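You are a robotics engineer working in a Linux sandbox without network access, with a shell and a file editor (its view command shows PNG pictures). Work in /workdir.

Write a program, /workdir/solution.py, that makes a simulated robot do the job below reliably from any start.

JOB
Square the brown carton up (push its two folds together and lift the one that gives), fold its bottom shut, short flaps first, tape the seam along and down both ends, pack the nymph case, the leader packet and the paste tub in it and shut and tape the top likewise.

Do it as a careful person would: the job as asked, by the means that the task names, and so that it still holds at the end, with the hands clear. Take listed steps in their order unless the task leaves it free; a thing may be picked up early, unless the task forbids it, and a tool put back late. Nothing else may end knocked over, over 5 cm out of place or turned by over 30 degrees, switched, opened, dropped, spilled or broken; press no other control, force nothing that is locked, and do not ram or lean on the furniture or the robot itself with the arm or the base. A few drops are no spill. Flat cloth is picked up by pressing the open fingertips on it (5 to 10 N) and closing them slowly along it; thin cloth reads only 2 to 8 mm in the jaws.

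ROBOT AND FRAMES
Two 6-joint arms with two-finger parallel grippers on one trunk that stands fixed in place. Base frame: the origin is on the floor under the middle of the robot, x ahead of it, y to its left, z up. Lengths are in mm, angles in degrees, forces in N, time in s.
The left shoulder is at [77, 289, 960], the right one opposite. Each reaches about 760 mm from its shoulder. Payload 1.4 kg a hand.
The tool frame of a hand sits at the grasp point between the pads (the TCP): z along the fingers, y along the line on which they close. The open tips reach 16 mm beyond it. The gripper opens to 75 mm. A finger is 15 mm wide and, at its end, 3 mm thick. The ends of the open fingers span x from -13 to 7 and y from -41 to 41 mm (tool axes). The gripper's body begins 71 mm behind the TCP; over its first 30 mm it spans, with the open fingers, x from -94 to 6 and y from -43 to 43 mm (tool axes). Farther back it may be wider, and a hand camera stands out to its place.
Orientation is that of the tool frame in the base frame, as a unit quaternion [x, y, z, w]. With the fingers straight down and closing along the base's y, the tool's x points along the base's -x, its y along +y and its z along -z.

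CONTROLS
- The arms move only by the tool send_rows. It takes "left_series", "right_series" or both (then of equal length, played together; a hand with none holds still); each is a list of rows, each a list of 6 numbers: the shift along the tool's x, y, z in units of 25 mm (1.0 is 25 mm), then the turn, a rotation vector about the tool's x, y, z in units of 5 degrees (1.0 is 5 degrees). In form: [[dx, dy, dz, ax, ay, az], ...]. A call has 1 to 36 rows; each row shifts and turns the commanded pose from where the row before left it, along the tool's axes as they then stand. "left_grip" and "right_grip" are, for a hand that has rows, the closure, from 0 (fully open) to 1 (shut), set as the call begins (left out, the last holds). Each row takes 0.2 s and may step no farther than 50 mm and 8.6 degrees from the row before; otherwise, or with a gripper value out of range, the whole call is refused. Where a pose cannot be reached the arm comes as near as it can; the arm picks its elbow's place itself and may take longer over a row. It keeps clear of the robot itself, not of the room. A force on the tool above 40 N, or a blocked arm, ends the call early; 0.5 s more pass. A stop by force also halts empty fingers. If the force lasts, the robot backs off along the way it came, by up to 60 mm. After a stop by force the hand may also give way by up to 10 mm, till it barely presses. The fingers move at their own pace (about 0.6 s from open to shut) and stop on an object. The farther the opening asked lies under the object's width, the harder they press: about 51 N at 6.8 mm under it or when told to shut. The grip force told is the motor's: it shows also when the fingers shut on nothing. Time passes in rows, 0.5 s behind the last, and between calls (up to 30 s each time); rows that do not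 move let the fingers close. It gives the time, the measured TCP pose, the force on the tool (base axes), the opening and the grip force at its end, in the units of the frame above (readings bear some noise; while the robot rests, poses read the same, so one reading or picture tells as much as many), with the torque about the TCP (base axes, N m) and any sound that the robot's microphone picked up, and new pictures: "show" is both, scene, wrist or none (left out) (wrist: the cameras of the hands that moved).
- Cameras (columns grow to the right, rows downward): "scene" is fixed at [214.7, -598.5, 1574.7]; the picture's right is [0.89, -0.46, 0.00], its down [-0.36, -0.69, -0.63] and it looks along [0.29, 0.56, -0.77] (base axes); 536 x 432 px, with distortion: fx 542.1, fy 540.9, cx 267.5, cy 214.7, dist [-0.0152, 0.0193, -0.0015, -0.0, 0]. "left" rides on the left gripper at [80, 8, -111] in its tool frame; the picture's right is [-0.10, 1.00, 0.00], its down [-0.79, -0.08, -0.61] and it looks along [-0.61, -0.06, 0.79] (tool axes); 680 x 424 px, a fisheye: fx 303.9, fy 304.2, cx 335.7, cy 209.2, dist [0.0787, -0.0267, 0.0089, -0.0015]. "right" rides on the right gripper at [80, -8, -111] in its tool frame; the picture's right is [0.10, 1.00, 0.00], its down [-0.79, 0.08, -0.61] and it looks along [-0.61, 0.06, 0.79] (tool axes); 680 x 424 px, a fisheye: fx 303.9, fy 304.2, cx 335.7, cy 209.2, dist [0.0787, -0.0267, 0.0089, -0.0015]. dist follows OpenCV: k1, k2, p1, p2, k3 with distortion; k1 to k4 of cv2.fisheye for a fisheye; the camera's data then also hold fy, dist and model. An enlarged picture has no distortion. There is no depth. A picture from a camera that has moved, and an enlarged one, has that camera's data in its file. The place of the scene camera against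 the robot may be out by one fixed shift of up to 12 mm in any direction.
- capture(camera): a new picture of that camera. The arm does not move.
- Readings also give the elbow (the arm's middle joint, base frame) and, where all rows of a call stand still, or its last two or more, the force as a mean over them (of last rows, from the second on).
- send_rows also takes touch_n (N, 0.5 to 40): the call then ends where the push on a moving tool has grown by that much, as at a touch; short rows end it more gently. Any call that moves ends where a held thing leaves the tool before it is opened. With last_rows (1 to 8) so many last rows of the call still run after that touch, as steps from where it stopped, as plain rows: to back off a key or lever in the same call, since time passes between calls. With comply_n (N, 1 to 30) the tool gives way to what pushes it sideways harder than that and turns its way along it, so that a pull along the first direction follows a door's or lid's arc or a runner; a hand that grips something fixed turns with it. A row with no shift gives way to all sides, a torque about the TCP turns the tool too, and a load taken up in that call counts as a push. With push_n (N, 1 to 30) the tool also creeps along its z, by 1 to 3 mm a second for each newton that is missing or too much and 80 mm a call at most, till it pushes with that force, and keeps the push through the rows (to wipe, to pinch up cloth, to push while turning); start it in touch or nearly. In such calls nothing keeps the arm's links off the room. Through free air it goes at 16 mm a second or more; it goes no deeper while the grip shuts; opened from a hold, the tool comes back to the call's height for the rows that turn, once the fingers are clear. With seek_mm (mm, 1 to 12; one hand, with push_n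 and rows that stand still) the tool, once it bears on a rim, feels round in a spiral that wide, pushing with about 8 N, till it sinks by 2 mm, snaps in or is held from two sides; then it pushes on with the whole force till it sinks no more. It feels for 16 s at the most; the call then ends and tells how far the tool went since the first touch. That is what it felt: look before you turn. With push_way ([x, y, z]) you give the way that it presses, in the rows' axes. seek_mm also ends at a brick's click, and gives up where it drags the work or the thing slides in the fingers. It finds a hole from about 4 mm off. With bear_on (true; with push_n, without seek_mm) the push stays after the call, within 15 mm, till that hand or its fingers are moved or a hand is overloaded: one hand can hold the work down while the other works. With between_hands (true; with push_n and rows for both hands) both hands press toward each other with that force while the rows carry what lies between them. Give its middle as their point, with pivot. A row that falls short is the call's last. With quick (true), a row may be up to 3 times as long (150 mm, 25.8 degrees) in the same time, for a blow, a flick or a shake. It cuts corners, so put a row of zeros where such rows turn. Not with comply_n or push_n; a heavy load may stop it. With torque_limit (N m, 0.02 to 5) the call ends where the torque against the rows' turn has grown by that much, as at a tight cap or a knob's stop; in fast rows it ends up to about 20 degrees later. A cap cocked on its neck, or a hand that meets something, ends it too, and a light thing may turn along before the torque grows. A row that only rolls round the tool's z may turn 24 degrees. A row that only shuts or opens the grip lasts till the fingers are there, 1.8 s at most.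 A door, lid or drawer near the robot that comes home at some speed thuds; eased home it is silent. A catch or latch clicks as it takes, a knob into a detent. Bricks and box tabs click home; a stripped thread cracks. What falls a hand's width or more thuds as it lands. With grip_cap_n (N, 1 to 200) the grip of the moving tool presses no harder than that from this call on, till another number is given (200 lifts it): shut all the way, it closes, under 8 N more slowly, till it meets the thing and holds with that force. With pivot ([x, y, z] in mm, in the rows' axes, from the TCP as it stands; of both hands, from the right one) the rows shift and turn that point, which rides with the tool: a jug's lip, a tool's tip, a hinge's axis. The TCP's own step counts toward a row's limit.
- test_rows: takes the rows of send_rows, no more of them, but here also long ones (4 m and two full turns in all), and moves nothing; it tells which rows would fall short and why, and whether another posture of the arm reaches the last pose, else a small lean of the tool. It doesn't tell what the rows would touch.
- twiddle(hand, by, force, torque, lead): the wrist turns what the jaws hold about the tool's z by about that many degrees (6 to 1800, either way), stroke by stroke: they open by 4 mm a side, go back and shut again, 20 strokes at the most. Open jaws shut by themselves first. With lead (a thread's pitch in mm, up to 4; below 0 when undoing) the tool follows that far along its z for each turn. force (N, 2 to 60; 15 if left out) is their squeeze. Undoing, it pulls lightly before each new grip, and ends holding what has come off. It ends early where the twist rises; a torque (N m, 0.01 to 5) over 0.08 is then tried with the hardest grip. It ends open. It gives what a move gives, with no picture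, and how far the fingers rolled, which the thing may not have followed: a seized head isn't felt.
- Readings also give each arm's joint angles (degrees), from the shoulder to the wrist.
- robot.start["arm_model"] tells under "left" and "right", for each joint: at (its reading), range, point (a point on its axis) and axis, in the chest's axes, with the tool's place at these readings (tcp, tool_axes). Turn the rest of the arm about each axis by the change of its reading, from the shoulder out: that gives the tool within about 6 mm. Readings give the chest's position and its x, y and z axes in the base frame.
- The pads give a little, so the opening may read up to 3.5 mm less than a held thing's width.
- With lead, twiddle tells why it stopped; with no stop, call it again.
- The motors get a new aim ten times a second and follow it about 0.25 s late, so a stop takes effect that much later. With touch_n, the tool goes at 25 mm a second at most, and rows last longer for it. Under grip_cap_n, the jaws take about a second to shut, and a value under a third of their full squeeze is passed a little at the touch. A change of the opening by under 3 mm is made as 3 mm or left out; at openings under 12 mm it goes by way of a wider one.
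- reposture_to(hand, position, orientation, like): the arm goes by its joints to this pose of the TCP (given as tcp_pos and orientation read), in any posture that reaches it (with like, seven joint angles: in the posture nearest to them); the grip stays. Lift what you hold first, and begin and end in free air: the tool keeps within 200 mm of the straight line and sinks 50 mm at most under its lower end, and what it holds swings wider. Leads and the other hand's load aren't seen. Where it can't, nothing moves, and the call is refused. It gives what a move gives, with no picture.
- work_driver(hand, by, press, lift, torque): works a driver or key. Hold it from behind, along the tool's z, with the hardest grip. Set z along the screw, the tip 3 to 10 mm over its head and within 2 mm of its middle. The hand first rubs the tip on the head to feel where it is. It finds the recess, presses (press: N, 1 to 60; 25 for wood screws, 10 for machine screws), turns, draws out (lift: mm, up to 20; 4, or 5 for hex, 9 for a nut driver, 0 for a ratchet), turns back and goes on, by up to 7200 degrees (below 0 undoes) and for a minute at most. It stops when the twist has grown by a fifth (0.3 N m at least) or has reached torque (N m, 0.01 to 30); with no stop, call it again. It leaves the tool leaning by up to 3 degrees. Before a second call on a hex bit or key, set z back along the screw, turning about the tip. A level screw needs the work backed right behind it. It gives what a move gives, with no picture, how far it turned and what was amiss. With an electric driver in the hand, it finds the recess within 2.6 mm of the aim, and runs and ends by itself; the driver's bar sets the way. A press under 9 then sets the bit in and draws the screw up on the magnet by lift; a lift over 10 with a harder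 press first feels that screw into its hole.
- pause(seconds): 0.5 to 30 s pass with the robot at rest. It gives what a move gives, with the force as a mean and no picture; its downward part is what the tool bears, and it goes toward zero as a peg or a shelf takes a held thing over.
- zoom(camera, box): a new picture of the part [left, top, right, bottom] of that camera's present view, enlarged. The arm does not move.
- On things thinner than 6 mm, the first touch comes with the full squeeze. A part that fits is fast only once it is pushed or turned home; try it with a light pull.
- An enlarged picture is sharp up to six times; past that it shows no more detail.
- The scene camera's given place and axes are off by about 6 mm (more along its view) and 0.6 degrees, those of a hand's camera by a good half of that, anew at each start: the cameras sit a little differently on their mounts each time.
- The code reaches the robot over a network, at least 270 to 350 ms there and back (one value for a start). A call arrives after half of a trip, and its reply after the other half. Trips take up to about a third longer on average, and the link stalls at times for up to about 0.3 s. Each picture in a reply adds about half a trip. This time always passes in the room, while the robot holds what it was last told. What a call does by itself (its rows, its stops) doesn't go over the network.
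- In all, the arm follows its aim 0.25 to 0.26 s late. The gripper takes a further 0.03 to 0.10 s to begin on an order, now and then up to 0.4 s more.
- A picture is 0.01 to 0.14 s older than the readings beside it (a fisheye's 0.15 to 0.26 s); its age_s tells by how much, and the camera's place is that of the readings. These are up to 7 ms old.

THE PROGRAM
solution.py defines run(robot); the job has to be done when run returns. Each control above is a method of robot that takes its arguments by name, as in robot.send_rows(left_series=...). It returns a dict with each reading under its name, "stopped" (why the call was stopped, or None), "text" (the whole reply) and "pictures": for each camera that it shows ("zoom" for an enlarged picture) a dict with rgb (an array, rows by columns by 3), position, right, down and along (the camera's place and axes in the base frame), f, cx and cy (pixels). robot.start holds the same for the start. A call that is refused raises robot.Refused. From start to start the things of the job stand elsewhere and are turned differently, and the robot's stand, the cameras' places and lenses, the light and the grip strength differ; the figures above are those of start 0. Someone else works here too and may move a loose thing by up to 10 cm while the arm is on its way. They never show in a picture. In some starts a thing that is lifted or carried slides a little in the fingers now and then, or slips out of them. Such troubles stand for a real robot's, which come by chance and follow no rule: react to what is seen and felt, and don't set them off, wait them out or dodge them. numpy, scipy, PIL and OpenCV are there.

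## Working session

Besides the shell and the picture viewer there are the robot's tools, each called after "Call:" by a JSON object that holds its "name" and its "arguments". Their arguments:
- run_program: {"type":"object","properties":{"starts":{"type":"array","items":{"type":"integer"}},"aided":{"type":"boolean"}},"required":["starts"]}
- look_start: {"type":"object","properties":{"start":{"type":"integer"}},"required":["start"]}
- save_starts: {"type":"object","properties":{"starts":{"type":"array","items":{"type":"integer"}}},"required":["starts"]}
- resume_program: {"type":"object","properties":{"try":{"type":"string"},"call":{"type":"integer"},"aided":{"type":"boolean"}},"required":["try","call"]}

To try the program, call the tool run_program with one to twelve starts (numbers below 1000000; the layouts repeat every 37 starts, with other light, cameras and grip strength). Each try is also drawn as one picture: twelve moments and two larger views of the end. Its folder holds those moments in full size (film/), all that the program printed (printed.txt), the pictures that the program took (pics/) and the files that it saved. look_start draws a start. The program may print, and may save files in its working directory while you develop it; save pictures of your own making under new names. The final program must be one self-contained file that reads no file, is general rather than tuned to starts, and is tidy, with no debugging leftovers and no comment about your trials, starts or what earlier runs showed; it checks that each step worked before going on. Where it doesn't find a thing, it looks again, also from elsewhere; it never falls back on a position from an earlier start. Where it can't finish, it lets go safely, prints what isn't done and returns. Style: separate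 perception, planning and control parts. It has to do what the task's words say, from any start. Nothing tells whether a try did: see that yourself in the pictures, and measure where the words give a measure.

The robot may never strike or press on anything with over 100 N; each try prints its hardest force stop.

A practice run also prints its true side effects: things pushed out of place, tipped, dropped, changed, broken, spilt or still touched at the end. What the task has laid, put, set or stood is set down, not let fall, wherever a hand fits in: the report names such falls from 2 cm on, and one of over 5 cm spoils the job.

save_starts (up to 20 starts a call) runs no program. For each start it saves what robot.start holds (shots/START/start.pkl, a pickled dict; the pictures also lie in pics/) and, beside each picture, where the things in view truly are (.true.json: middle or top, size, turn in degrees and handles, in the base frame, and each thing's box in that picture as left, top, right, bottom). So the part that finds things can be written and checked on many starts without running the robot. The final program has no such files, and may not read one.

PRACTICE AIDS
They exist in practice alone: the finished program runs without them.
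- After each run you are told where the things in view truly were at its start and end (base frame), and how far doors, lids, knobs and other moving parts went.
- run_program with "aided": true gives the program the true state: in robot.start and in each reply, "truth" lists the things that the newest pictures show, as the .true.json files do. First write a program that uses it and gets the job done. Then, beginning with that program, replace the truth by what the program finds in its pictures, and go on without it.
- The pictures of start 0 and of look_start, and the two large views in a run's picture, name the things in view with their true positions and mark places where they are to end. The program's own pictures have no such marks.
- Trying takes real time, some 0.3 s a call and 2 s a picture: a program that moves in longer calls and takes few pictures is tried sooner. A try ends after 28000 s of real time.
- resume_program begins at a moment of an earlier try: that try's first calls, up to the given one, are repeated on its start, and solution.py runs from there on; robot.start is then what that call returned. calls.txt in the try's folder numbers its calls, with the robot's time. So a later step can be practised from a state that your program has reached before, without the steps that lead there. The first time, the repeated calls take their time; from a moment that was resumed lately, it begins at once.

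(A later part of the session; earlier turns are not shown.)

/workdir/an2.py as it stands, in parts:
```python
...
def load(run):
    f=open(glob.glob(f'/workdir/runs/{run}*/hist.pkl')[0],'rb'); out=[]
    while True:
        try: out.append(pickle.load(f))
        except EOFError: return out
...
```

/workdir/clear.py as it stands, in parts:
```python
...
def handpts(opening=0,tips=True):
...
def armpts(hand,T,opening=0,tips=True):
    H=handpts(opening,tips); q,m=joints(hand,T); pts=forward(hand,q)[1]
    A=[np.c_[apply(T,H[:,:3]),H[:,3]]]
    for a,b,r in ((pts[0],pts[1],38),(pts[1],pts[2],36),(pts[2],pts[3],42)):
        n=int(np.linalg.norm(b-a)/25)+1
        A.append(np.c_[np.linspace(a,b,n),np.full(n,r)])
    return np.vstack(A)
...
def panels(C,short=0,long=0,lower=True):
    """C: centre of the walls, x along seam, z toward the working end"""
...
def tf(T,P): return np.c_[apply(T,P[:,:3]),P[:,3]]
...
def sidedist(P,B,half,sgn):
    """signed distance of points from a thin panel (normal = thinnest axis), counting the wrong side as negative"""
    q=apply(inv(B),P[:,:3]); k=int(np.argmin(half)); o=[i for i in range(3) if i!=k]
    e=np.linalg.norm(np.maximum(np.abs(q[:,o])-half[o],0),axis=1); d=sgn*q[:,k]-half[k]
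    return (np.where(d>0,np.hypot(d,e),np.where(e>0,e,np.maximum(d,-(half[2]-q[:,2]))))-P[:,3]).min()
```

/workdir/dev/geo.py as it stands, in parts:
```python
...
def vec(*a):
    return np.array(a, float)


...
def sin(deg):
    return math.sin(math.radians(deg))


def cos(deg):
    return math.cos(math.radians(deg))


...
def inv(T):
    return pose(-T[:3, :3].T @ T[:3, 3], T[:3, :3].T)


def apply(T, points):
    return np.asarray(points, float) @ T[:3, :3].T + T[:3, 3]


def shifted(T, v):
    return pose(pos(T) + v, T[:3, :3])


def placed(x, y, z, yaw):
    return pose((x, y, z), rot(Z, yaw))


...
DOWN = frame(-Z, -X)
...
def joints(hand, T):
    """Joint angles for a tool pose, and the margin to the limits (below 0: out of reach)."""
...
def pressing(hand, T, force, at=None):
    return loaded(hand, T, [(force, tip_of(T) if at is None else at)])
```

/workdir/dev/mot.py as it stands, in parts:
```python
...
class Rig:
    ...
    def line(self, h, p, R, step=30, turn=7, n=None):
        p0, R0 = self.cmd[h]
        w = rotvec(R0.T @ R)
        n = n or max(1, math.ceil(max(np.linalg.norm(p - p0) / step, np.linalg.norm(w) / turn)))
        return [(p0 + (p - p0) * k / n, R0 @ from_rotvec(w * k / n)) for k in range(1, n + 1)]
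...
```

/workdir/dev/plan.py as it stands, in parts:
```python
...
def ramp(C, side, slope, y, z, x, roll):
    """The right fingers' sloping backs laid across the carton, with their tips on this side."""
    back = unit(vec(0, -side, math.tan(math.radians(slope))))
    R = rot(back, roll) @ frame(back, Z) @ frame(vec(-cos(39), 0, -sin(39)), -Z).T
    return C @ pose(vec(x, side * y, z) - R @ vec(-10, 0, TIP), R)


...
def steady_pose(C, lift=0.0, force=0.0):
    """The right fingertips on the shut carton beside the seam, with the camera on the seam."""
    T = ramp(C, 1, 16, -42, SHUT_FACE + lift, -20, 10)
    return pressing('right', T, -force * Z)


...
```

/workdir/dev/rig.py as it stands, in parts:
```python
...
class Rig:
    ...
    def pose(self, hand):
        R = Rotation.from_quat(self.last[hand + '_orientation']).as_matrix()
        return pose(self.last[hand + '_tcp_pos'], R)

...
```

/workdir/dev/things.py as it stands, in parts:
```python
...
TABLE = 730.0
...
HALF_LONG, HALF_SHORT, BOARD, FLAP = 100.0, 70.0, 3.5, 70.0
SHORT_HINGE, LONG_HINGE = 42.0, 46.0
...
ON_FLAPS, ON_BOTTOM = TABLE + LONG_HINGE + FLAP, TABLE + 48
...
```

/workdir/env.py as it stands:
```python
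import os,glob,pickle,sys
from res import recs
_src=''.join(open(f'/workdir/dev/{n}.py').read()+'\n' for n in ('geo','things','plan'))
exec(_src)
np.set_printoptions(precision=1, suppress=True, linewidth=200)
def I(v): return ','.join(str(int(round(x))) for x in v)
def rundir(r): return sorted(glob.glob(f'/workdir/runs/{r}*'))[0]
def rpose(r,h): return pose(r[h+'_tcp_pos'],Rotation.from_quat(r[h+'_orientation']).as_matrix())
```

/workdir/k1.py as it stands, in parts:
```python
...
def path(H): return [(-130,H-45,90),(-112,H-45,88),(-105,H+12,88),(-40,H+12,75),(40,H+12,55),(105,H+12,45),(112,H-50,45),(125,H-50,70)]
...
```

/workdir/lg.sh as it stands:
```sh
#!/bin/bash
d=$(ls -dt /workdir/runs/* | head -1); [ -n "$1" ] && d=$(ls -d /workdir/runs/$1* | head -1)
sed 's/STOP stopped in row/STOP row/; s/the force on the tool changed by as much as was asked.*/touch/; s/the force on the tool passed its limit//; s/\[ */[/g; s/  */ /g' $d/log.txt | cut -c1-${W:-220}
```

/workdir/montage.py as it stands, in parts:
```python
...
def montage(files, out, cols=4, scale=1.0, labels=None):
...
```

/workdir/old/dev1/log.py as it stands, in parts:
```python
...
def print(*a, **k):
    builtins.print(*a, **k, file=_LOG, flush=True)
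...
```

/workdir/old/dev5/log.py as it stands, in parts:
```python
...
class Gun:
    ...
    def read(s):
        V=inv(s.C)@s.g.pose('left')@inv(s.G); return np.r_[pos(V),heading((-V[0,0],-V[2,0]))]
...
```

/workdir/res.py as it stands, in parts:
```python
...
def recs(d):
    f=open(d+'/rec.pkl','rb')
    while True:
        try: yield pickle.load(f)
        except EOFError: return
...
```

```bash
cd /workdir; cat > a.py <<'E'
from env import *
for run in ('076_start18','076_start0','076_start3','071','074'):
    print(run)
    for r in recs(rundir(run)):
        if r[0]=='move' and r[3] in('take','tape','lay','put_down') :
            x=r[2]; print(' ',round(x['clock']),r[3],I(x['left_tcp_pos']),x['left_gripper_width'],x['left_grip_force'],x['left_force'],x['left_moment'],str(x['stopped'])[:40]) if x['left_gripper_width']<30 else 0
E
python3 a.py
```

```text
076_start18
  264 take 478,311,753 21.8 60.3 [-3.1, -0.4, 0.6] [-0.11, 0.28, -0.02] None
  268 lay 408,469,768 21.8 59.9 [-2.1, -1.6, -3.8] [0.33, 0.23, 0.0] None
  471 take 412,455,756 22.0 60.3 [1.1, 2.1, 5.2] [0.02, -0.27, 0.02] None
  474 tape 414,455,903 21.7 59.8 [0.7, 0.9, -5.5] [0.22, 0.14, -0.01] None
  477 tape 428,389,992 0.0 46.2 [0.4, 0.8, -0.7] [0.01, 0.0, -0.01] stopped in row 9 (left hand): the held t
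  478 tape 434,392,1042 0.0 45.8 [-2.2, -1.4, -0.3] [0.02, -0.03, 0.01] None
  484 tape 304,228,1160 0.0 45.6 [0.2, 0.5, 1.0] [-0.02, 0.08, 0.09] None
  486 tape 198,86,1177 0.0 45.8 [0.4, 0.2, 0.6] [0.0, 0.03, -0.06] None
  560 tape 488,164,1143 0.0 46.0 [1.4, -0.2, -0.5] [-0.02, -0.04, -0.02] None
  567 put_down 406,455,945 0.0 45.9 [-2.8, -2.0, -1.2] [-0.02, -0.05, -0.04] None
  570 put_down 401,453,780 0.0 46.0 [0.6, -0.2, 0.4] [-0.02, -0.02, -0.03] None
076_start0
  285 take 498,298,754 21.9 50.9 [2.0, 0.8, 5.6] [-0.21, -0.03, 0.05] None
  289 lay 467,467,769 21.9 51.5 [-3.1, -1.1, -3.0] [0.25, 0.21, 0.03] None
  516 take 470,449,756 22.0 50.8 [-0.7, 1.0, 4.5] [0.12, -0.22, 0.07] None
  519 tape 474,453,903 21.9 51.0 [-0.2, -0.1, -5.4] [0.28, 0.17, 0.01] None
  526 tape 433,178,1166 21.9 50.8 [0.0, -0.1, -5.5] [0.03, -0.11, 0.05] None
  529 tape 310,57,1171 21.9 50.8 [1.7, -0.9, -3.3] [-0.02, -0.11, -0.04] None
076_start3
  340 take 365,516,755 22.0 50.2 [-0.6, 0.4, 6.9] [0.2, -0.15, 0.14] None
  344 lay 408,468,768 21.8 50.0 [-1.8, -2.0, -3.1] [0.38, 0.27, 0.13] None
071
  253 take 398,400,756 21.7 53.9 [-2.0, -1.1, 5.4] [0.19, 0.13, -0.07] None
  257 lay 405,466,770 21.7 54.5 [-2.9, -1.6, -2.7] [0.27, 0.25, 0.02] None
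  482 take 404,462,755 22.0 54.1 [-0.6, -0.7, 2.5] [-0.13, 0.16, -0.07] None
  485 tape 405,464,902 21.7 54.3 [-0.7, 1.0, -5.3] [0.3, 0.23, -0.03] None
  492 tape 321,188,1164 21.7 54.5 [0.7, 0.5, -2.0] [0.1, -0.04, 0.01] None
  495 tape 204,42,1151 21.7 54.1 [-0.7, 0.2, -2.4] [0.11, 0.0, 0.02] None
  560 tape 522,140,1130 21.7 54.2 [-1.0, 0.1, -4.8] [0.07, -0.19, 0.01] None
  567 put_down 409,460,943 21.7 53.8 [-2.9, -2.6, -4.0] [0.22, 0.2, -0.04] None
  570 put_down 405,460,780 21.7 54.0 [-0.6, -0.5, -3.2] [0.25, 0.24, -0.03] None
074
  928 take 404,464,753 21.7 54.0 [-1.7, -2.5, 2.1] [0.11, 0.21, -0.02] None
  931 tape 402,469,900 21.7 54.1 [0.9, 0.7, -4.8] [0.35, 0.25, 0.01] None
  938 tape 291,183,1087 21.7 53.8 [0.4, 0.8, -2.7] [0.04, -0.03, 0.01] None
  941 tape 182,44,1076 21.7 54.3 [0.2, -0.2, -3.7] [0.14, -0.06, 0.0] None
  1006 tape 495,124,1061 21.7 53.9 [-0.3, 0.1, -6.7] [0.06, -0.2, -0.01] None
  1013 put_down 405,460,940 21.7 54.0 [-4.1, -1.8, -4.1] [0.21, 0.23, -0.01] None
  1016 put_down 407,460,777 21.7 54.2 [0.0, 0.1, -2.8] [0.23, 0.26, -0.03] None
  1046 take 404,475,754 22.0 54.2 [-1.0, 0.1, 2.8] [-0.17, 0.08, -0.09] None
  1050 lay 393,400,763 21.7 54.1 [2.3, 1.3, -5.5] [-0.09, 0.41, 0.0] None
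```

```bash
cd /workdir; cat ortho.py; cat layouts.py; cat clear.py; ls runs/076_start0/pics | head -20; cat runs/076_start0/pics/001*.json
```

```text
import sys,json; sys.path.insert(0,'dev')
from base import *
src=open('dev/log.py').read(); exec(src[src.index('def project'):src.index('def zoom_at')])
def loadpic(f):
    p=json.load(open(f[:-4]+'.json')); p['rgb']=cv2.imread(f)[:,:,::-1].copy(); return p
def ortho(p,x0,x1,y0,y1,z,s=3,grid=20):
    xs=np.arange(x0,x1,1/s); ys=np.arange(y1,y0,-1/s)
    G=np.stack(np.broadcast_arrays(xs[None,:],ys[:,None],z),-1).reshape(-1,3)
    uv=project(p,G).reshape(len(ys),len(xs),2).astype(np.float32)
    im=cv2.remap(p['rgb'][:,:,::-1].copy(),uv[...,0],uv[...,1],cv2.INTER_LINEAR)
    for x in range(int(np.ceil(x0/grid))*grid,x1,grid):
        u=int((x-x0)*s); cv2.line(im,(u,0),(u,10),(0,255,255),1); cv2.putText(im,str(x),(u-12,22),0,0.4,(0,255,255),1)
        for y in range(int(np.ceil(y0/grid))*grid,y1,grid): cv2.circle(im,(u,int((y1-y)*s)),1,(0,255,255),-1)
    for y in range(int(np.ceil(y0/grid))*grid,y1,grid): cv2.putText(im,str(y),(2,int((y1-y)*s)+4),0,0.4,(0,255,255),1)
    return im
import json,glob,numpy as np
def layout(s):
    T={}
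    for f in sorted(glob.glob(f'/workdir/shots/{s}/pics/*.true.json')):
        for t in json.load(open(f))['things']: T.setdefault(t['name'],t)
    return T
if __name__=='__main__':
  for s in range(37):
    T=layout(s)
    def f(n):
        if n not in T: return '       -      '
        t=T[n]; return '%4d,%4d,%4d'%(t['centre'][0],t['centre'][1],t.get('yaw',0))
    print('%2d'%s,'|'.join(f(n) for n in ('brown carton','red tape gun','nymph case','leader packet','paste tub','scrap tray','carton leaflet')))
"""offline clearance model"""
import sys; sys.path.insert(0,'/workdir/dev')
from geo import *
np.set_printoptions(precision=1, suppress=True, linewidth=200)
def boxpts(lo,hi,d=12):
    ax=[np.linspace(a,b,max(2,int((b-a)/d)+1)) for a,b in zip(lo,hi)]
    G=np.stack(np.meshgrid(*ax,indexing='ij'),-1).reshape(-1,3)
    on=((G==lo)|(G==hi)).any(1); return G[on]
def handpts(opening=0,tips=True):
    P=[]
    for z,x0,th in [(16,-10,3),(6,-18,5),(-4,-27,8),(-14,-38,11),(-24,-50,14),(-34,-64,17),(-44,-78,19),(-52,-94,20),(-60,-94,22),(-70,-94,22)]:
        if not tips and z>-10: continue
        for x in np.linspace(x0,6,max(2,int((6-x0)/12)+1)):
            for s in (-1,1): P+= [(x,s*(opening/2+th),z,0),(x,s*opening/2,z,0)]
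    P+=[(*p,0) for p in boxpts(vec(-94,-43,-101),vec(6,43,-71),15)]
    P+=[(-44,0,z,32) for z in (-115,-135,-155)]+[(-44,0,-170,42)]
    P+=[(x,0,-113,6) for x in range(-10,80,10)]+[(82,0,-113,16)]
    return np.array(P,float)
def armpts(hand,T,opening=0,tips=True):
    H=handpts(opening,tips); q,m=joints(hand,T); pts=forward(hand,q)[1]
    A=[np.c_[apply(T,H[:,:3]),H[:,3]]]
    for a,b,r in ((pts[0],pts[1],38),(pts[1],pts[2],36),(pts[2],pts[3],42)):
        n=int(np.linalg.norm(b-a)/25)+1
        A.append(np.c_[np.linspace(a,b,n),np.full(n,r)])
    return np.vstack(A)
def boxdist(P,B,half):
    q=np.abs(apply(inv(B),P[:,:3]))-half
    return (np.linalg.norm(np.maximum(q,0),axis=1)+np.minimum(q.max(1),0)-P[:,3]).min()
def pp(A,B):
    return (np.linalg.norm(A[:,None,:3]-B[None,:,:3],axis=2)-A[:,None,3]-B[None,:,3]).min()
def panels(C,short=0,long=0,lower=True):
    """C: centre of the walls, x along seam, z toward the working end"""
    out={}
    for s in (-1,1):
        out['end%d'%s]=(C@pose((s*102,0,0)),vec(2,70,42))
        out['side%d'%s]=(C@pose((0,s*72,0)),vec(100,2,46))
        out['short%d'%s]=(C@pose((s*102,0,42),rot(Y,-s*short))@pose((0,0,35)),vec(2,68,35))
        out['long%d'%s]=(C@pose((0,s*72,46),rot(X,s*long))@pose((0,0,35)),vec(98,2,35))
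    return out
def gunpts():
    P=[(u,33.5,w,11) for u in range(-285,-175,12) for w in (-8,4)]
    P+=[(-107.5+48*cos(a),60+48*sin(a),w,6) for a in range(0,360,15) for w in (-20,0,20)]
    P+=[(0,0,w,12) for w in (-17,0,17)]+[(u,20,-27,3) for u in range(-170,0,15)]
    return np.array(P,float)
def tf(T,P): return np.c_[apply(T,P[:,:3]),P[:,3]]
def aimR(az,lean,xaz):
    """fingers lean by `lean` from straight down toward azimuth az; camera side toward azimuth xaz"""
    return rot(rot(Z,az)@-Y,lean)@rot(Z,xaz-180)@DOWN

def leanR(lx,ly,xaz): return from_rotvec(vec(ly,-lx,0))@rot(Z,xaz-180)@DOWN
def gunT(s,z,al):
    u=-(cos(al)*X+sin(al)*Z); v=-sin(al)*X+cos(al)*Z
    return pose((s,0,z),np.column_stack([u,v,np.cross(u,v)]))
def gunG(lam,gu=-195): return pose((gu,33.5,-3),rot(Y,-lam)@DOWN@rot(Z,180))
def tipflap(C,out,half,hz,a,r,along,R):
    side=np.cross(Z,out)
    p=out*(half-r*sin(a)+8.5*cos(a))+Z*(hz+r*cos(a)+8.5*sin(a))+side*along
    return C@tip_at(p,R)
def sidedist(P,B,half,sgn):
    """signed distance of points from a thin panel (normal = thinnest axis), counting the wrong side as negative"""
    q=apply(inv(B),P[:,:3]); k=int(np.argmin(half)); o=[i for i in range(3) if i!=k]
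    e=np.linalg.norm(np.maximum(np.abs(q[:,o])-half[o],0),axis=1); d=sgn*q[:,k]-half[k]
    return (np.where(d>0,np.hypot(d,e),np.where(e>0,e,np.maximum(d,-(half[2]-q[:,2]))))-P[:,3]).min()
000_left.json
000_left.png
000_right.json
000_right.png
000_scene.json
000_scene.png
002_left.json
002_left.png
003_right.json
003_right.png
006_left.json
006_left.png
007_right.json
007_right.png
009_left.json
009_left.png
010_right.json
010_right.png
013_right.json
013_right.pngcat: 'runs/076_start0/pics/001*.json': No such file or directory
```

```bash
cd /workdir; cat runs/076_start0/pics/002_left.json; echo; cat runs/076_start0/pics/000_scene.json; echo; python3 - <<'E'
import pickle
s=pickle.load(open('shots/0/start.pkl','rb'))
print([k for k in s]); print({k:(v if k!='rgb' else v.shape) for k,v in s['pictures']['left'].items()})
E
cat montage.py
```

```text
{"position": [288.9, 576.6, 1133.1], "right": [0.9536, 0.2516, 0.1655], "down": [0.072, -0.724, 0.686], "along": [0.2924, -0.6422, -0.7086], "f": 303.9, "cx": 335.7, "cy": 209.2, "fy": 304.2, "dist": [0.0787, -0.0267, 0.0089, -0.0015], "model": "fisheye", "age_s": 0.196}
{"position": [214.7, -598.5, 1574.7], "right": [0.8878, -0.4603, 0.0], "down": [-0.3558, -0.6862, -0.6344], "along": [0.292, 0.5632, -0.773], "f": 542.1, "cx": 267.5, "cy": 214.7, "fy": 540.9, "dist": [-0.0152, 0.0193, -0.0015, -0.0, 0], "model": "radial", "age_s": 0.047}
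['stopped', 'text', 'clock', 'left_tcp_pos', 'left_orientation', 'left_force', 'left_moment', 'left_gripper_width', 'left_grip_force', 'left_joint angles', 'left_elbow', 'right_tcp_pos', 'right_orientation', 'right_force', 'right_moment', 'right_gripper_width', 'right_grip_force', 'right_joint angles', 'right_elbow', 'chest position', 'chest axes', 'pictures', 'arm_model']
{'position': array([ 236.3,  114.1, 1077.7]), 'right': array([ 0.1054,  0.9944, -0.0092]), 'down': array([ 0.7846, -0.0775,  0.6152]), 'along': array([ 0.611 , -0.0722, -0.7884]), 'f': 303.9, 'cx': 335.7, 'cy': 209.2, 'fy': 304.2, 'dist': array([ 0.0787, -0.0267,  0.0089, -0.0015]), 'model': 'fisheye', 'age_s': 0.193, 'rgb': (424, 680, 3)}
import sys, cv2, numpy as np
def montage(files, out, cols=4, scale=1.0, labels=None):
    ims=[]
    for i,f in enumerate(files):
        im=cv2.imread(f) if isinstance(f,str) else f
        im=cv2.resize(im,None,fx=scale,fy=scale,interpolation=cv2.INTER_AREA if scale<1 else cv2.INTER_CUBIC)
        if labels: cv2.putText(im,str(labels[i]),(3,16),cv2.FONT_HERSHEY_SIMPLEX,0.55,(0,255,255),2)
        ims.append(im)
    h=max(i.shape[0] for i in ims); w=max(i.shape[1] for i in ims)
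    rows=(len(ims)+cols-1)//cols
    M=np.zeros((rows*h,cols*w,3),np.uint8)
    for i,im in enumerate(ims):
        M[(i//cols)*h:(i//cols)*h+im.shape[0],(i%cols)*w:(i%cols)*w+im.shape[1]]=im
    cv2.imwrite(out,M)
if __name__=='__main__':
    out=sys.argv[1]; cols=int(sys.argv[2]); sc=float(sys.argv[3]); fs=sys.argv[4:]
    montage(fs,out,cols,sc,[f.split('/')[-1][:-4] for f in fs])
```

```bash
cd /workdir; cat > dev/cam.py <<'E'
# ---------------------------------------------------------------- perception: the hands' cameras

class View:
    """A picture of a hand's fisheye camera, with the readings of the moment."""

    def __init__(self, picture, tcp, hand, width):
        self.rgb, self.tcp, self.hand, self.width = picture['rgb'], tcp, hand, width
        axes = np.column_stack([picture[k] for k in ('right', 'down', 'along')])
        self.camera = pose(picture['position'], Rotation.from_matrix(axes).as_matrix())
        self.focal = vec(picture['f'], picture['fy'])
        self.centre = vec(picture['cx'], picture['cy'])
        self.lens = np.r_[np.asarray(picture['dist'], float)[::-1], 1.0]
        self.id = len(SEEN) - 1  #DEV

    def project(self, points, camera=None):
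        p = apply(inv(self.camera if camera is None else camera), points)
        across = np.hypot(p[..., 0], p[..., 1]) + 1e-9
        angle = np.minimum(np.arctan2(across, p[..., 2]), 1.6)
        return p[..., :2] * (angle * np.polyval(self.lens, angle ** 2) / across)[..., None] * self.focal + self.centre

    def rays(self, pixels, camera=None):
        q = (np.asarray(pixels, float) - self.centre) / self.focal
        radius = np.linalg.norm(q, axis=-1, keepdims=True) + 1e-9
        angles = np.linspace(0, 1.6, 400)
        angle = np.interp(radius, angles * np.polyval(self.lens, angles ** 2), angles)
        ways = np.concatenate([q / radius * np.sin(angle), np.cos(angle)], axis=-1)
        return ways @ (self.camera if camera is None else camera)[:3, :3].T
E
cat > data.py <<'E'
import json,re
from env import *
SEEN=[]
exec(open('/workdir/dev/cam.py').read())
def loadpic(f):
    p=json.load(open(f[:-4]+'.json')); p['rgb']=cv2.imread(f)[:,:,::-1].copy(); return p
class Run:
    def __init__(s,name):
        s.dir=rundir(name); s.name=s.dir.split('/')[-1]
        fs=sorted((f for f in glob.glob(s.dir+'/pics/*.png') if not os.path.basename(f).startswith('000')),key=lambda f:int(os.path.basename(f).split('_')[0]))
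        s.meta=[]; s.calls=[]; k=0; step=0
        for r in recs(s.dir):
            if r[0]=='view': s.meta.append((fs[k],r,step)); k+=1
            elif r[0]=='skip': k+=1
            elif r[0]=='state': step=r[1]['k']
            elif r[0]=='call': s.calls.append((*r[1:],step))
    def view(s,i):
        f,r,step=s.meta[i]; assert r[1] in f,(f,r[1])
        v=View(loadpic(f),r[2],r[1],r[3]); v.truth=r[4]; v.clock=r[5]; v.file=f; v.step=step; v.poses=r[6] if len(r)>6 else None; v.id=i
        return v
def orthoview(v,x0,x1,y0,y1,z=TABLE,mm=2.0):
    xs=np.arange(x1,x0,-mm); ys=np.arange(y1,y0,-mm)
    G=np.stack(np.broadcast_arrays(xs[:,None],ys[None,:],z),-1).astype(float)
    uv=v.project(G).astype(np.float32)
    return cv2.remap(v.rgb[:,:,::-1].copy(),uv[...,0],uv[...,1],cv2.INTER_LINEAR)
def grid(im,x1,y1,mm,step=100):
    for x in range(0,x1,step):
        r=int((x1-x)/mm); cv2.line(im,(0,r),(im.shape[1],r),(255,255,0),1) if 0 else None; cv2.putText(im,str(x),(2,r+4),0,0.35,(0,255,255),1)
        for y in range(-1000,y1,step):
            c=int((y1-y)/mm); cv2.circle(im,(c,r),1,(0,255,255),-1)
    for y in range(-1000,y1,step): cv2.putText(im,str(y),(int((y1-y)/mm)-10,10),0,0.35,(0,255,255),1)
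    return im
E
cat > a.py <<'E'
from data import *
from montage import montage
R=Run('076_start18')
ims=[grid(orthoview(R.view(i),100,900,-900,800,mm=2.5),900,800,2.5) for i in range(6)]
montage(ims,'view/a.png',2)
E
python3 a.py
```

```text
(no output)
```

View /workdir/view/a.png

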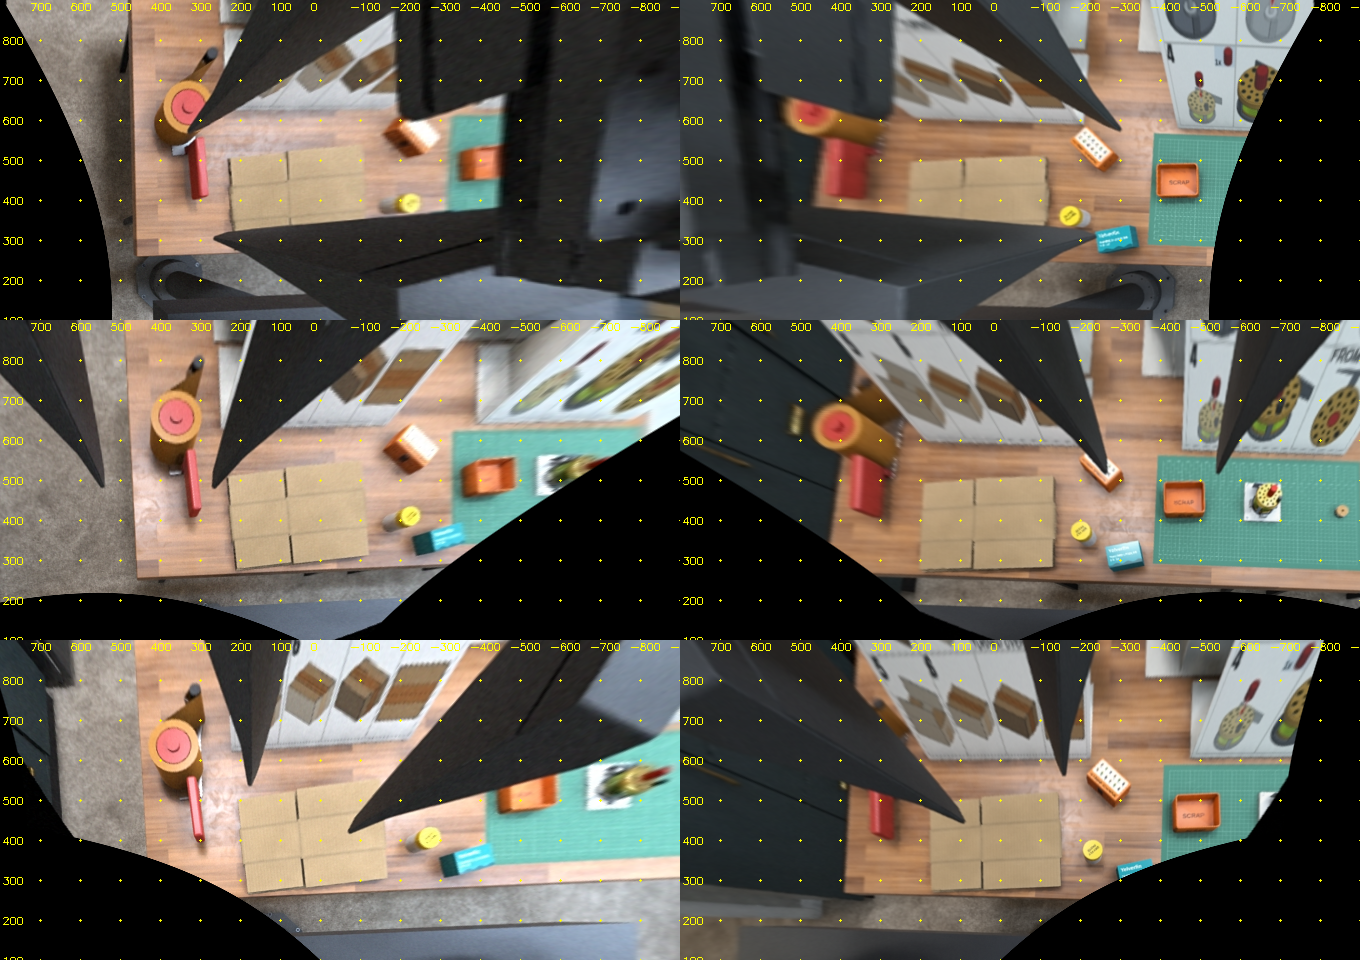

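```bash
cd /workdir; cat > a.py <<'E'
from env import *
import clear as CL
H=CL.handpts(0)
def lp(C,side,angle,reach,level=(50,88),end=0,roll=35):
    y = HALF_SHORT - FLAP * sin(angle) + BOARD * cos(angle)
    z = LONG_HINGE + FLAP * cos(angle) + BOARD * sin(angle)
    slope=float(np.interp(angle,level,(28,end)))
    return ramp(C,side,slope,reach,z-(reach-y)*math.tan(math.radians(slope)),0,roll*side)
C=np.eye(4)
for reach in (55,70,80,88):
  for roll in (35,20):
    out=[]
    for a in (30,45,52,60,68,75,82,90):
        T=lp(C,-1,a,reach,roll=roll); P=CL.tf(T,CL.armpts('right',pose((400,0,900),DOWN),0)[:0]) if 0 else CL.tf(T,H)
        Pn=CL.panels(C,95,0)
        out.append('%d:%3.0f/%3.0f'%(a,CL.sidedist(P,*Pn['long1'],-1),T[2,3]))
    print(reach,roll,*out)
print('hold')
for x,y,yaw in ((448,22,29),(464,22,28),(448,22,22),(464,30,22),(400,38,34),(348,55,40)):
    C=placed(x,y,ON_FLAPS,yaw); Ct=placed(x,y,ON_BOTTOM,yaw)
    for hx,turn,roll in ((50,0,20),(35,0,20),(50,-15,20),(50,-25,20),(50,0,5),(50,0,35)):
        f=lambda C,z,r: C@placed(hx,0,0,turn)@ramp(np.eye(4),1,7,r,z,0,roll)
        print((x,y,yaw),(hx,turn,roll),[I([joints('right',pressing('right',f(K,z,r),-F*Z))[1] for z,r,F in((130,38,0),(110,38,0),(49,18,14),(67,-90,0))]) for K in (C,Ct)],I(joints('right',f(C,49,18))[0]))
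    print('steady',[I([joints('right',T)[1] for T in (shifted(steady_pose(K, 25), -50 * K[:3, 1]),steady_pose(K,0,12))]) for K in (C,Ct)])
E
python3 a.py
```

```text
55 35 30: 31/114 45: 17/ 96 52: 12/ 88 60:  3/ 83 68: -8/ 78 75:-11/ 74 82:-13/ 71 90:-19/ 65
55 20 30: 38/116 45: 28/ 98 52: 20/ 90 60: 10/ 85 68:  2/ 80 75: -8/ 77 82:-12/ 73 90:-14/ 67
70 35 30: 35/106 45: 28/ 88 52: 23/ 80 60: 12/ 77 68:  7/ 74 75:  4/ 72 82:  2/ 69 90:-10/ 65
70 20 30: 46/108 45: 36/ 90 52: 32/ 82 60: 22/ 79 68: 11/ 76 75:  7/ 74 82:  3/ 72 90: -2/ 67
80 35 30: 41/101 45: 36/ 82 52: 31/ 75 60: 22/ 73 68: 17/ 72 75: 14/ 70 82:  9/ 69 90: -7/ 65
80 20 30: 51/103 45: 44/ 84 52: 40/ 77 60: 29/ 75 68: 21/ 74 75: 17/ 72 82: 13/ 71 90:  5/ 67
88 35 30: 47/ 96 45: 43/ 78 52: 38/ 71 60: 30/ 70 68: 25/ 69 75: 22/ 69 82: 11/ 68 90: -5/ 65
88 20 30: 56/ 98 45: 51/ 80 52: 47/ 73 60: 36/ 72 68: 29/ 72 75: 25/ 71 82: 21/ 70 90:  9/ 67
hold
(448, 22, 29) (50, 0, 20) ['8,16,31,5', '30,30,34,21'] 27,53,56,54,57,85
(448, 22, 29) (35, 0, 20) ['21,27,34,18', '30,30,34,32'] 27,49,64,50,57,85
(448, 22, 29) (50, -15, 20) ['13,13,17,29', '13,13,17,29'] 29,43,75,36,63,103
(448, 22, 29) (50, -25, 20) ['2,2,5,16', '2,2,5,16'] 31,39,83,27,69,114
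(448, 22, 29) (50, 0, 5) ['-40,-32,-14,-41', '-16,-11,0,-25'] 28,74,14,88,58,88
(448, 22, 29) (50, 0, 35) ['32,32,38,44', '32,32,38,48'] 27,43,79,27,56,83
steady ['14,24', '28,37']
(464, 22, 28) (50, 0, 20) ['-3,4,24,-6', '21,26,34,10'] 26,57,48,57,57,85
(464, 22, 28) (35, 0, 20) ['10,18,32,8', '30,30,34,24'] 26,52,57,53,57,85
(464, 22, 28) (50, -15, 20) ['13,13,17,28', '13,13,17,28'] 28,46,69,38,63,103
(464, 22, 28) (50, -25, 20) ['2,2,5,16', '2,2,5,16'] 30,41,78,29,69,114
(464, 22, 28) (50, 0, 5) ['-52,-44,-26,-52', '-28,-23,-12,-37'] 27,74,14,88,58,88
(464, 22, 28) (50, 0, 35) ['32,32,38,41', '32,32,38,48'] 26,46,74,29,56,83
steady ['11,21', '25,34']
(448, 22, 22) (50, 0, 20) ['23,23,27,28', '23,23,27,39'] 27,48,66,45,59,93
(448, 22, 22) (35, 0, 20) ['22,22,27,32', '22,22,27,40'] 27,44,73,42,59,93
(448, 22, 22) (50, -15, 20) ['6,6,9,21', '6,6,9,21'] 29,40,81,30,67,110
(448, 22, 22) (50, -25, 20) ['-5,-5,-1,9', '-5,-5,-1,9'] 31,36,88,23,73,121
(448, 22, 22) (50, 0, 5) ['-25,-17,4,-13', '-1,5,19,4'] 27,67,27,78,59,95
(448, 22, 22) (50, 0, 35) ['25,25,30,41', '25,25,30,41'] 27,39,86,19,60,90
steady ['23,30', '36,31']
(464, 30, 22) (50, 0, 20) ['6,14,27,19', '23,23,27,35'] 27,53,56,49,59,93
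(464, 30, 22) (35, 0, 20) ['20,22,27,28', '22,22,27,39'] 27,49,64,45,59,93
(464, 30, 22) (50, -15, 20) ['6,6,10,21', '6,6,10,21'] 29,44,74,33,67,110
(464, 30, 22) (50, -25, 20) ['-5,-5,-1,8', '-5,-5,-1,8'] 31,40,81,26,73,121
(464, 30, 22) (50, 0, 5) ['-42,-34,-14,-29', '-18,-12,1,-13'] 27,74,14,84,59,95
(464, 30, 22) (50, 0, 35) ['25,25,30,41', '25,25,30,41'] 27,43,80,22,60,90
steady ['20,27', '33,30']
(400, 38, 34) (50, 0, 20) ['24,29,35,20', '31,31,35,34'] 32,46,68,48,57,85
(400, 38, 34) (35, 0, 20) ['27,31,35,24', '31,31,35,37'] 32,43,75,46,57,85
(400, 38, 34) (50, -15, 20) ['13,13,17,30', '13,13,17,30'] 34,38,84,32,63,103
(400, 38, 34) (50, -25, 20) ['2,2,6,18', '2,2,6,18'] 35,33,92,24,69,114
(400, 38, 34) (50, 0, 5) ['-18,-10,9,-20', '7,13,23,-3'] 32,63,35,79,58,87
(400, 38, 34) (50, 0, 35) ['33,33,38,47', '33,33,38,48'] 31,38,88,23,56,83
steady ['18,28', '31,40']
(348, 55, 40) (50, 0, 20) ['28,31,36,25', '31,31,36,38'] 37,41,78,45,57,84
(348, 55, 40) (35, 0, 20) ['31,31,36,27', '31,31,36,40'] 37,38,83,43,57,84
(348, 55, 40) (50, -15, 20) ['13,13,18,31', '13,13,18,31'] 39,33,92,29,63,102
(348, 55, 40) (50, -25, 20) ['2,2,6,19', '2,2,6,19'] 41,29,99,22,69,114
(348, 55, 40) (50, 0, 5) ['-5,4,17,-11', '17,21,30,11'] 38,54,53,71,58,86
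(348, 55, 40) (50, 0, 35) ['33,33,39,47', '33,33,39,47'] 37,33,96,21,55,82
steady ['21,30', '34,41']
```

```bash
cd /workdir; cat > a.py <<'E'
from env import *
def lp(C,side,angle,reach,roll):
    y = HALF_SHORT - FLAP * sin(angle) + BOARD * cos(angle)
    z = LONG_HINGE + FLAP * cos(angle) + BOARD * sin(angle)
    slope=float(np.interp(angle,(50,88),(28,0)))
    return pressing('right',ramp(C,side,slope,reach,z-(reach-y)*math.tan(math.radians(slope)),0,roll*side),-8*Z)
for x,y,yaw in ((448,22,29),(400,38,34),(348,55,40),(348,75,44),(330,40,36)):
  for z in (ON_FLAPS,ON_BOTTOM):
    C=placed(x,y,z,yaw)
    print((x,y,yaw,z),[I([joints('right',lp(C,-1,a,r,roll))[1] for a,r in((0,98),(30,62),(60,78),(90,85))]) for roll in (35,28,20)],I(joints('right',lp(C,-1,90,85,20))[0]))
E
python3 a.py; W=200 ./lg.sh 076_start0 | sed -n '/fit_carton 457,24/,/fit_carton 410/p' | head -50
```

```text
(448, 22, 29, 846.0) ['38,37,46,46', '29,28,37,39', '18,17,27,26'] 47,52,64,62,128,-65
(448, 22, 29, 778.0) ['52,51,57,46', '44,43,50,48', '33,32,40,38'] 47,57,70,50,128,-65
(400, 38, 34, 846.0) ['41,40,49,45', '33,32,41,43', '23,22,31,31'] 53,45,75,57,128,-65
(400, 38, 34, 778.0) ['55,54,57,45', '47,46,54,48', '37,37,44,43'] 53,51,80,45,128,-65
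(348, 55, 40, 846.0) ['43,42,51,45', '35,34,43,45', '26,25,34,34'] 59,40,83,54,128,-64
(348, 55, 40, 778.0) ['55,56,58,45', '49,49,55,48', '40,40,47,46'] 59,47,89,42,128,-64
(348, 75, 44, 846.0) ['42,42,51,46', '34,34,43,47', '24,24,33,35'] 60,43,80,53,127,-68
(348, 75, 44, 778.0) ['52,56,54,46', '48,48,51,48', '39,38,46,47'] 60,49,85,41,127,-68
(330, 40, 36, 846.0) ['43,41,50,44', '35,34,43,42', '27,26,34,31'] 61,38,87,57,128,-57
(330, 40, 36, 778.0) ['57,56,62,44', '50,49,56,47', '41,41,48,44'] 61,45,92,44,128,-57
 > fit_carton 457,24,846 yaw30 sh3 S97,93 L-1,-5
#423 fold_longs l 291,386,1036 d11,6,1 r0,-1,-1 F2,0,2 w75 m9 r 492,-88,993 d-14,-7,-6 r3,0,-1 F-2,-2,-1 w0 m26 
#424 fold_longs r 495,-88,983 d-10,-8,-3 r2,-1,-1 F0,0,1 w0 m29 
#425 fold_longs r 507,-78,987 d2,2,1 r1,-1,0 F-3,-2,0 w0 m24 
#430 fold_longs r 479,-27,914 d13,1,22 r-1,-5,-1 F-3,-2,11 w0 m32 
#438 fold_longs r 477,-29,976 d1,2,-5 r1,-1,0 F1,0,-1 w0 m21 
#442 watch l 376,171,1070 d2,7,-1 r0,0,1 F-2,0,-1 w75 m11 r 373,-125,1055 d-1,-10,-17 r-1,-2,1 F2,1,1 w75 m3 
 > fit_carton 459,24,846 yaw27 sh1 S97,93 L-2,52
#447 fold_longs l 291,385,1035 d11,5,0 r0,-1,0 F3,2,1 w75 m9 r 411,127,1028 d-13,-7,5 r-1,-1,2 F0,0,1 w0 m-12 
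#448 fold_longs r 414,129,985 d-10,-5,-1 r-1,0,1 F3,3,0 w0 m6 
#450 fold_longs r 425,134,993 d1,0,7 r1,-1,0 F-2,-3,-1 w0 m3 
#455 fold_longs r 463,67,913 d16,18,30 r6,-2,1 F-5,-4,19 w0 m28 
#463 fold_longs r 469,69,980 d10,4,1 r1,-1,-1 F1,0,-1 w0 m27 
#467 watch l 377,169,1071 d1,6,-1 r0,0,1 F-2,1,-2 w75 m11 r 380,-115,1057 d4,1,-15 r2,0,-2 F1,0,-1 w75 m3 
 > fit_carton 464,22,846 yaw28 sh3 S97,93 L47,52
#472 fold_longs l 353,238,1104 d9,7,0 r0,0,1 F2,0,1 w75 m5 r 489,77,1000 d4,2,6 r0,-3,1 F1,-1,1 w0 m-17 
#473 fold_longs r 494,83,988 d9,7,14 r2,-3,0 F-2,-2,0 w0 m-21 
#474 fold_longs r 485,77,968 d0,1,-6 r0,2,0 F3,2,0 w0 m-19 
#478 fold_longs r 486,67,906 d-1,28,30 r9,5,1 F0,1,19 w0 m-4 
 > fit_carton 467,22,846 yaw28 sh3 S97,93 L90,86
#483 watch l 400,396,949 d5,1,-1 r0,0,-1 F-1,0,0 w75 m35 
 > find_gun None
#486 watch l 379,460,987 d9,5,-2 r1,0,2 F-3,-1,-2 w75 m21 
 > find_gun None
#492 watch l 340,493,1031 d12,4,-4 r0,0,1 F-1,-1,-1 w75 m7 r 338,-493,977 d10,-5,-58 r0,2,-2 F1,-1,1 w75 m6 
#498 watch l 253,436,1035 d8,6,0 r0,0,-1 F2,0,1 w75 m7 r 254,-438,976 d10,-8,-59 r-1,2,1 F1,0,1 w75 m8 
#502 watch l 282,178,1037 d2,8,2 r0,0,0 F-1,2,0 w75 m9 r 281,-178,994 d1,-8,-41 r-1,2,1 F-1,-1,-1 w75 m4 
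 > find_gun 526,261,759 yaw-63
#508 take l 470,450,842 d2,0,-4 r0,0,-1 F-3,-1,-1 w75 m27 
#509 take l 469,450,814 d1,0,-2 r0,1,0 F0,0,0 w75 m27 
#511 take l 469,450,812 d2,0,-4 r0,0,0 F3,1,0 w75 m28 
 > find_gun 526,261,759 yaw-63
#512 take l 470,451,796 d2,1,0 r0,0,0 F0,0,0 w75 m28 
#513 take l 469,450,794 d1,0,-2 r0,0,0 F2,0,-1 w75 m28 
#515 take l 467,448,757 d-1,-2,1 r0,0,0 F0,0,1 w75 m28 
#516 take l 470,449,756 d3,-1,0 r0,-1,0 F-1,1,4 w22 m28 
#519 tape l 474,453,903 d1,9,-11 r3,1,1 F0,0,-5 w22 m20 
#526 tape l 433,178,1166 d5,6,-8 r0,3,2 F0,0,-6 w22 m23 
#529 tape l 310,57,1171 d-3,6,-8 r1,2,-1 F2,-1,-3 w22 m49 
#531 to l 336,-45,1128 d-6,9,-21 r5,2,0 F-2,2,-5 w22 m54 
#533 to l 357,-38,1115 d-3,9,-15 r4,2,1 F0,-1,-3 w22 m52 
 > fit_carton 410,-443,846 yaw52 sh-2 S97,93 L53,52
```

```bash
cd /workdir; cat > a.py <<'E'
from data import *
from montage import montage
R=Run('076_start0')
vs=[R.view(i) for i in range(len(R.meta)) if 466<R.meta[i][1][5]<487]
montage([v.file for v in vs],'view/a.png',3,0.75,[f'{v.clock:.0f}{v.hand}' for v in vs])
E
python3 a.py
```

```text
(no output)
```

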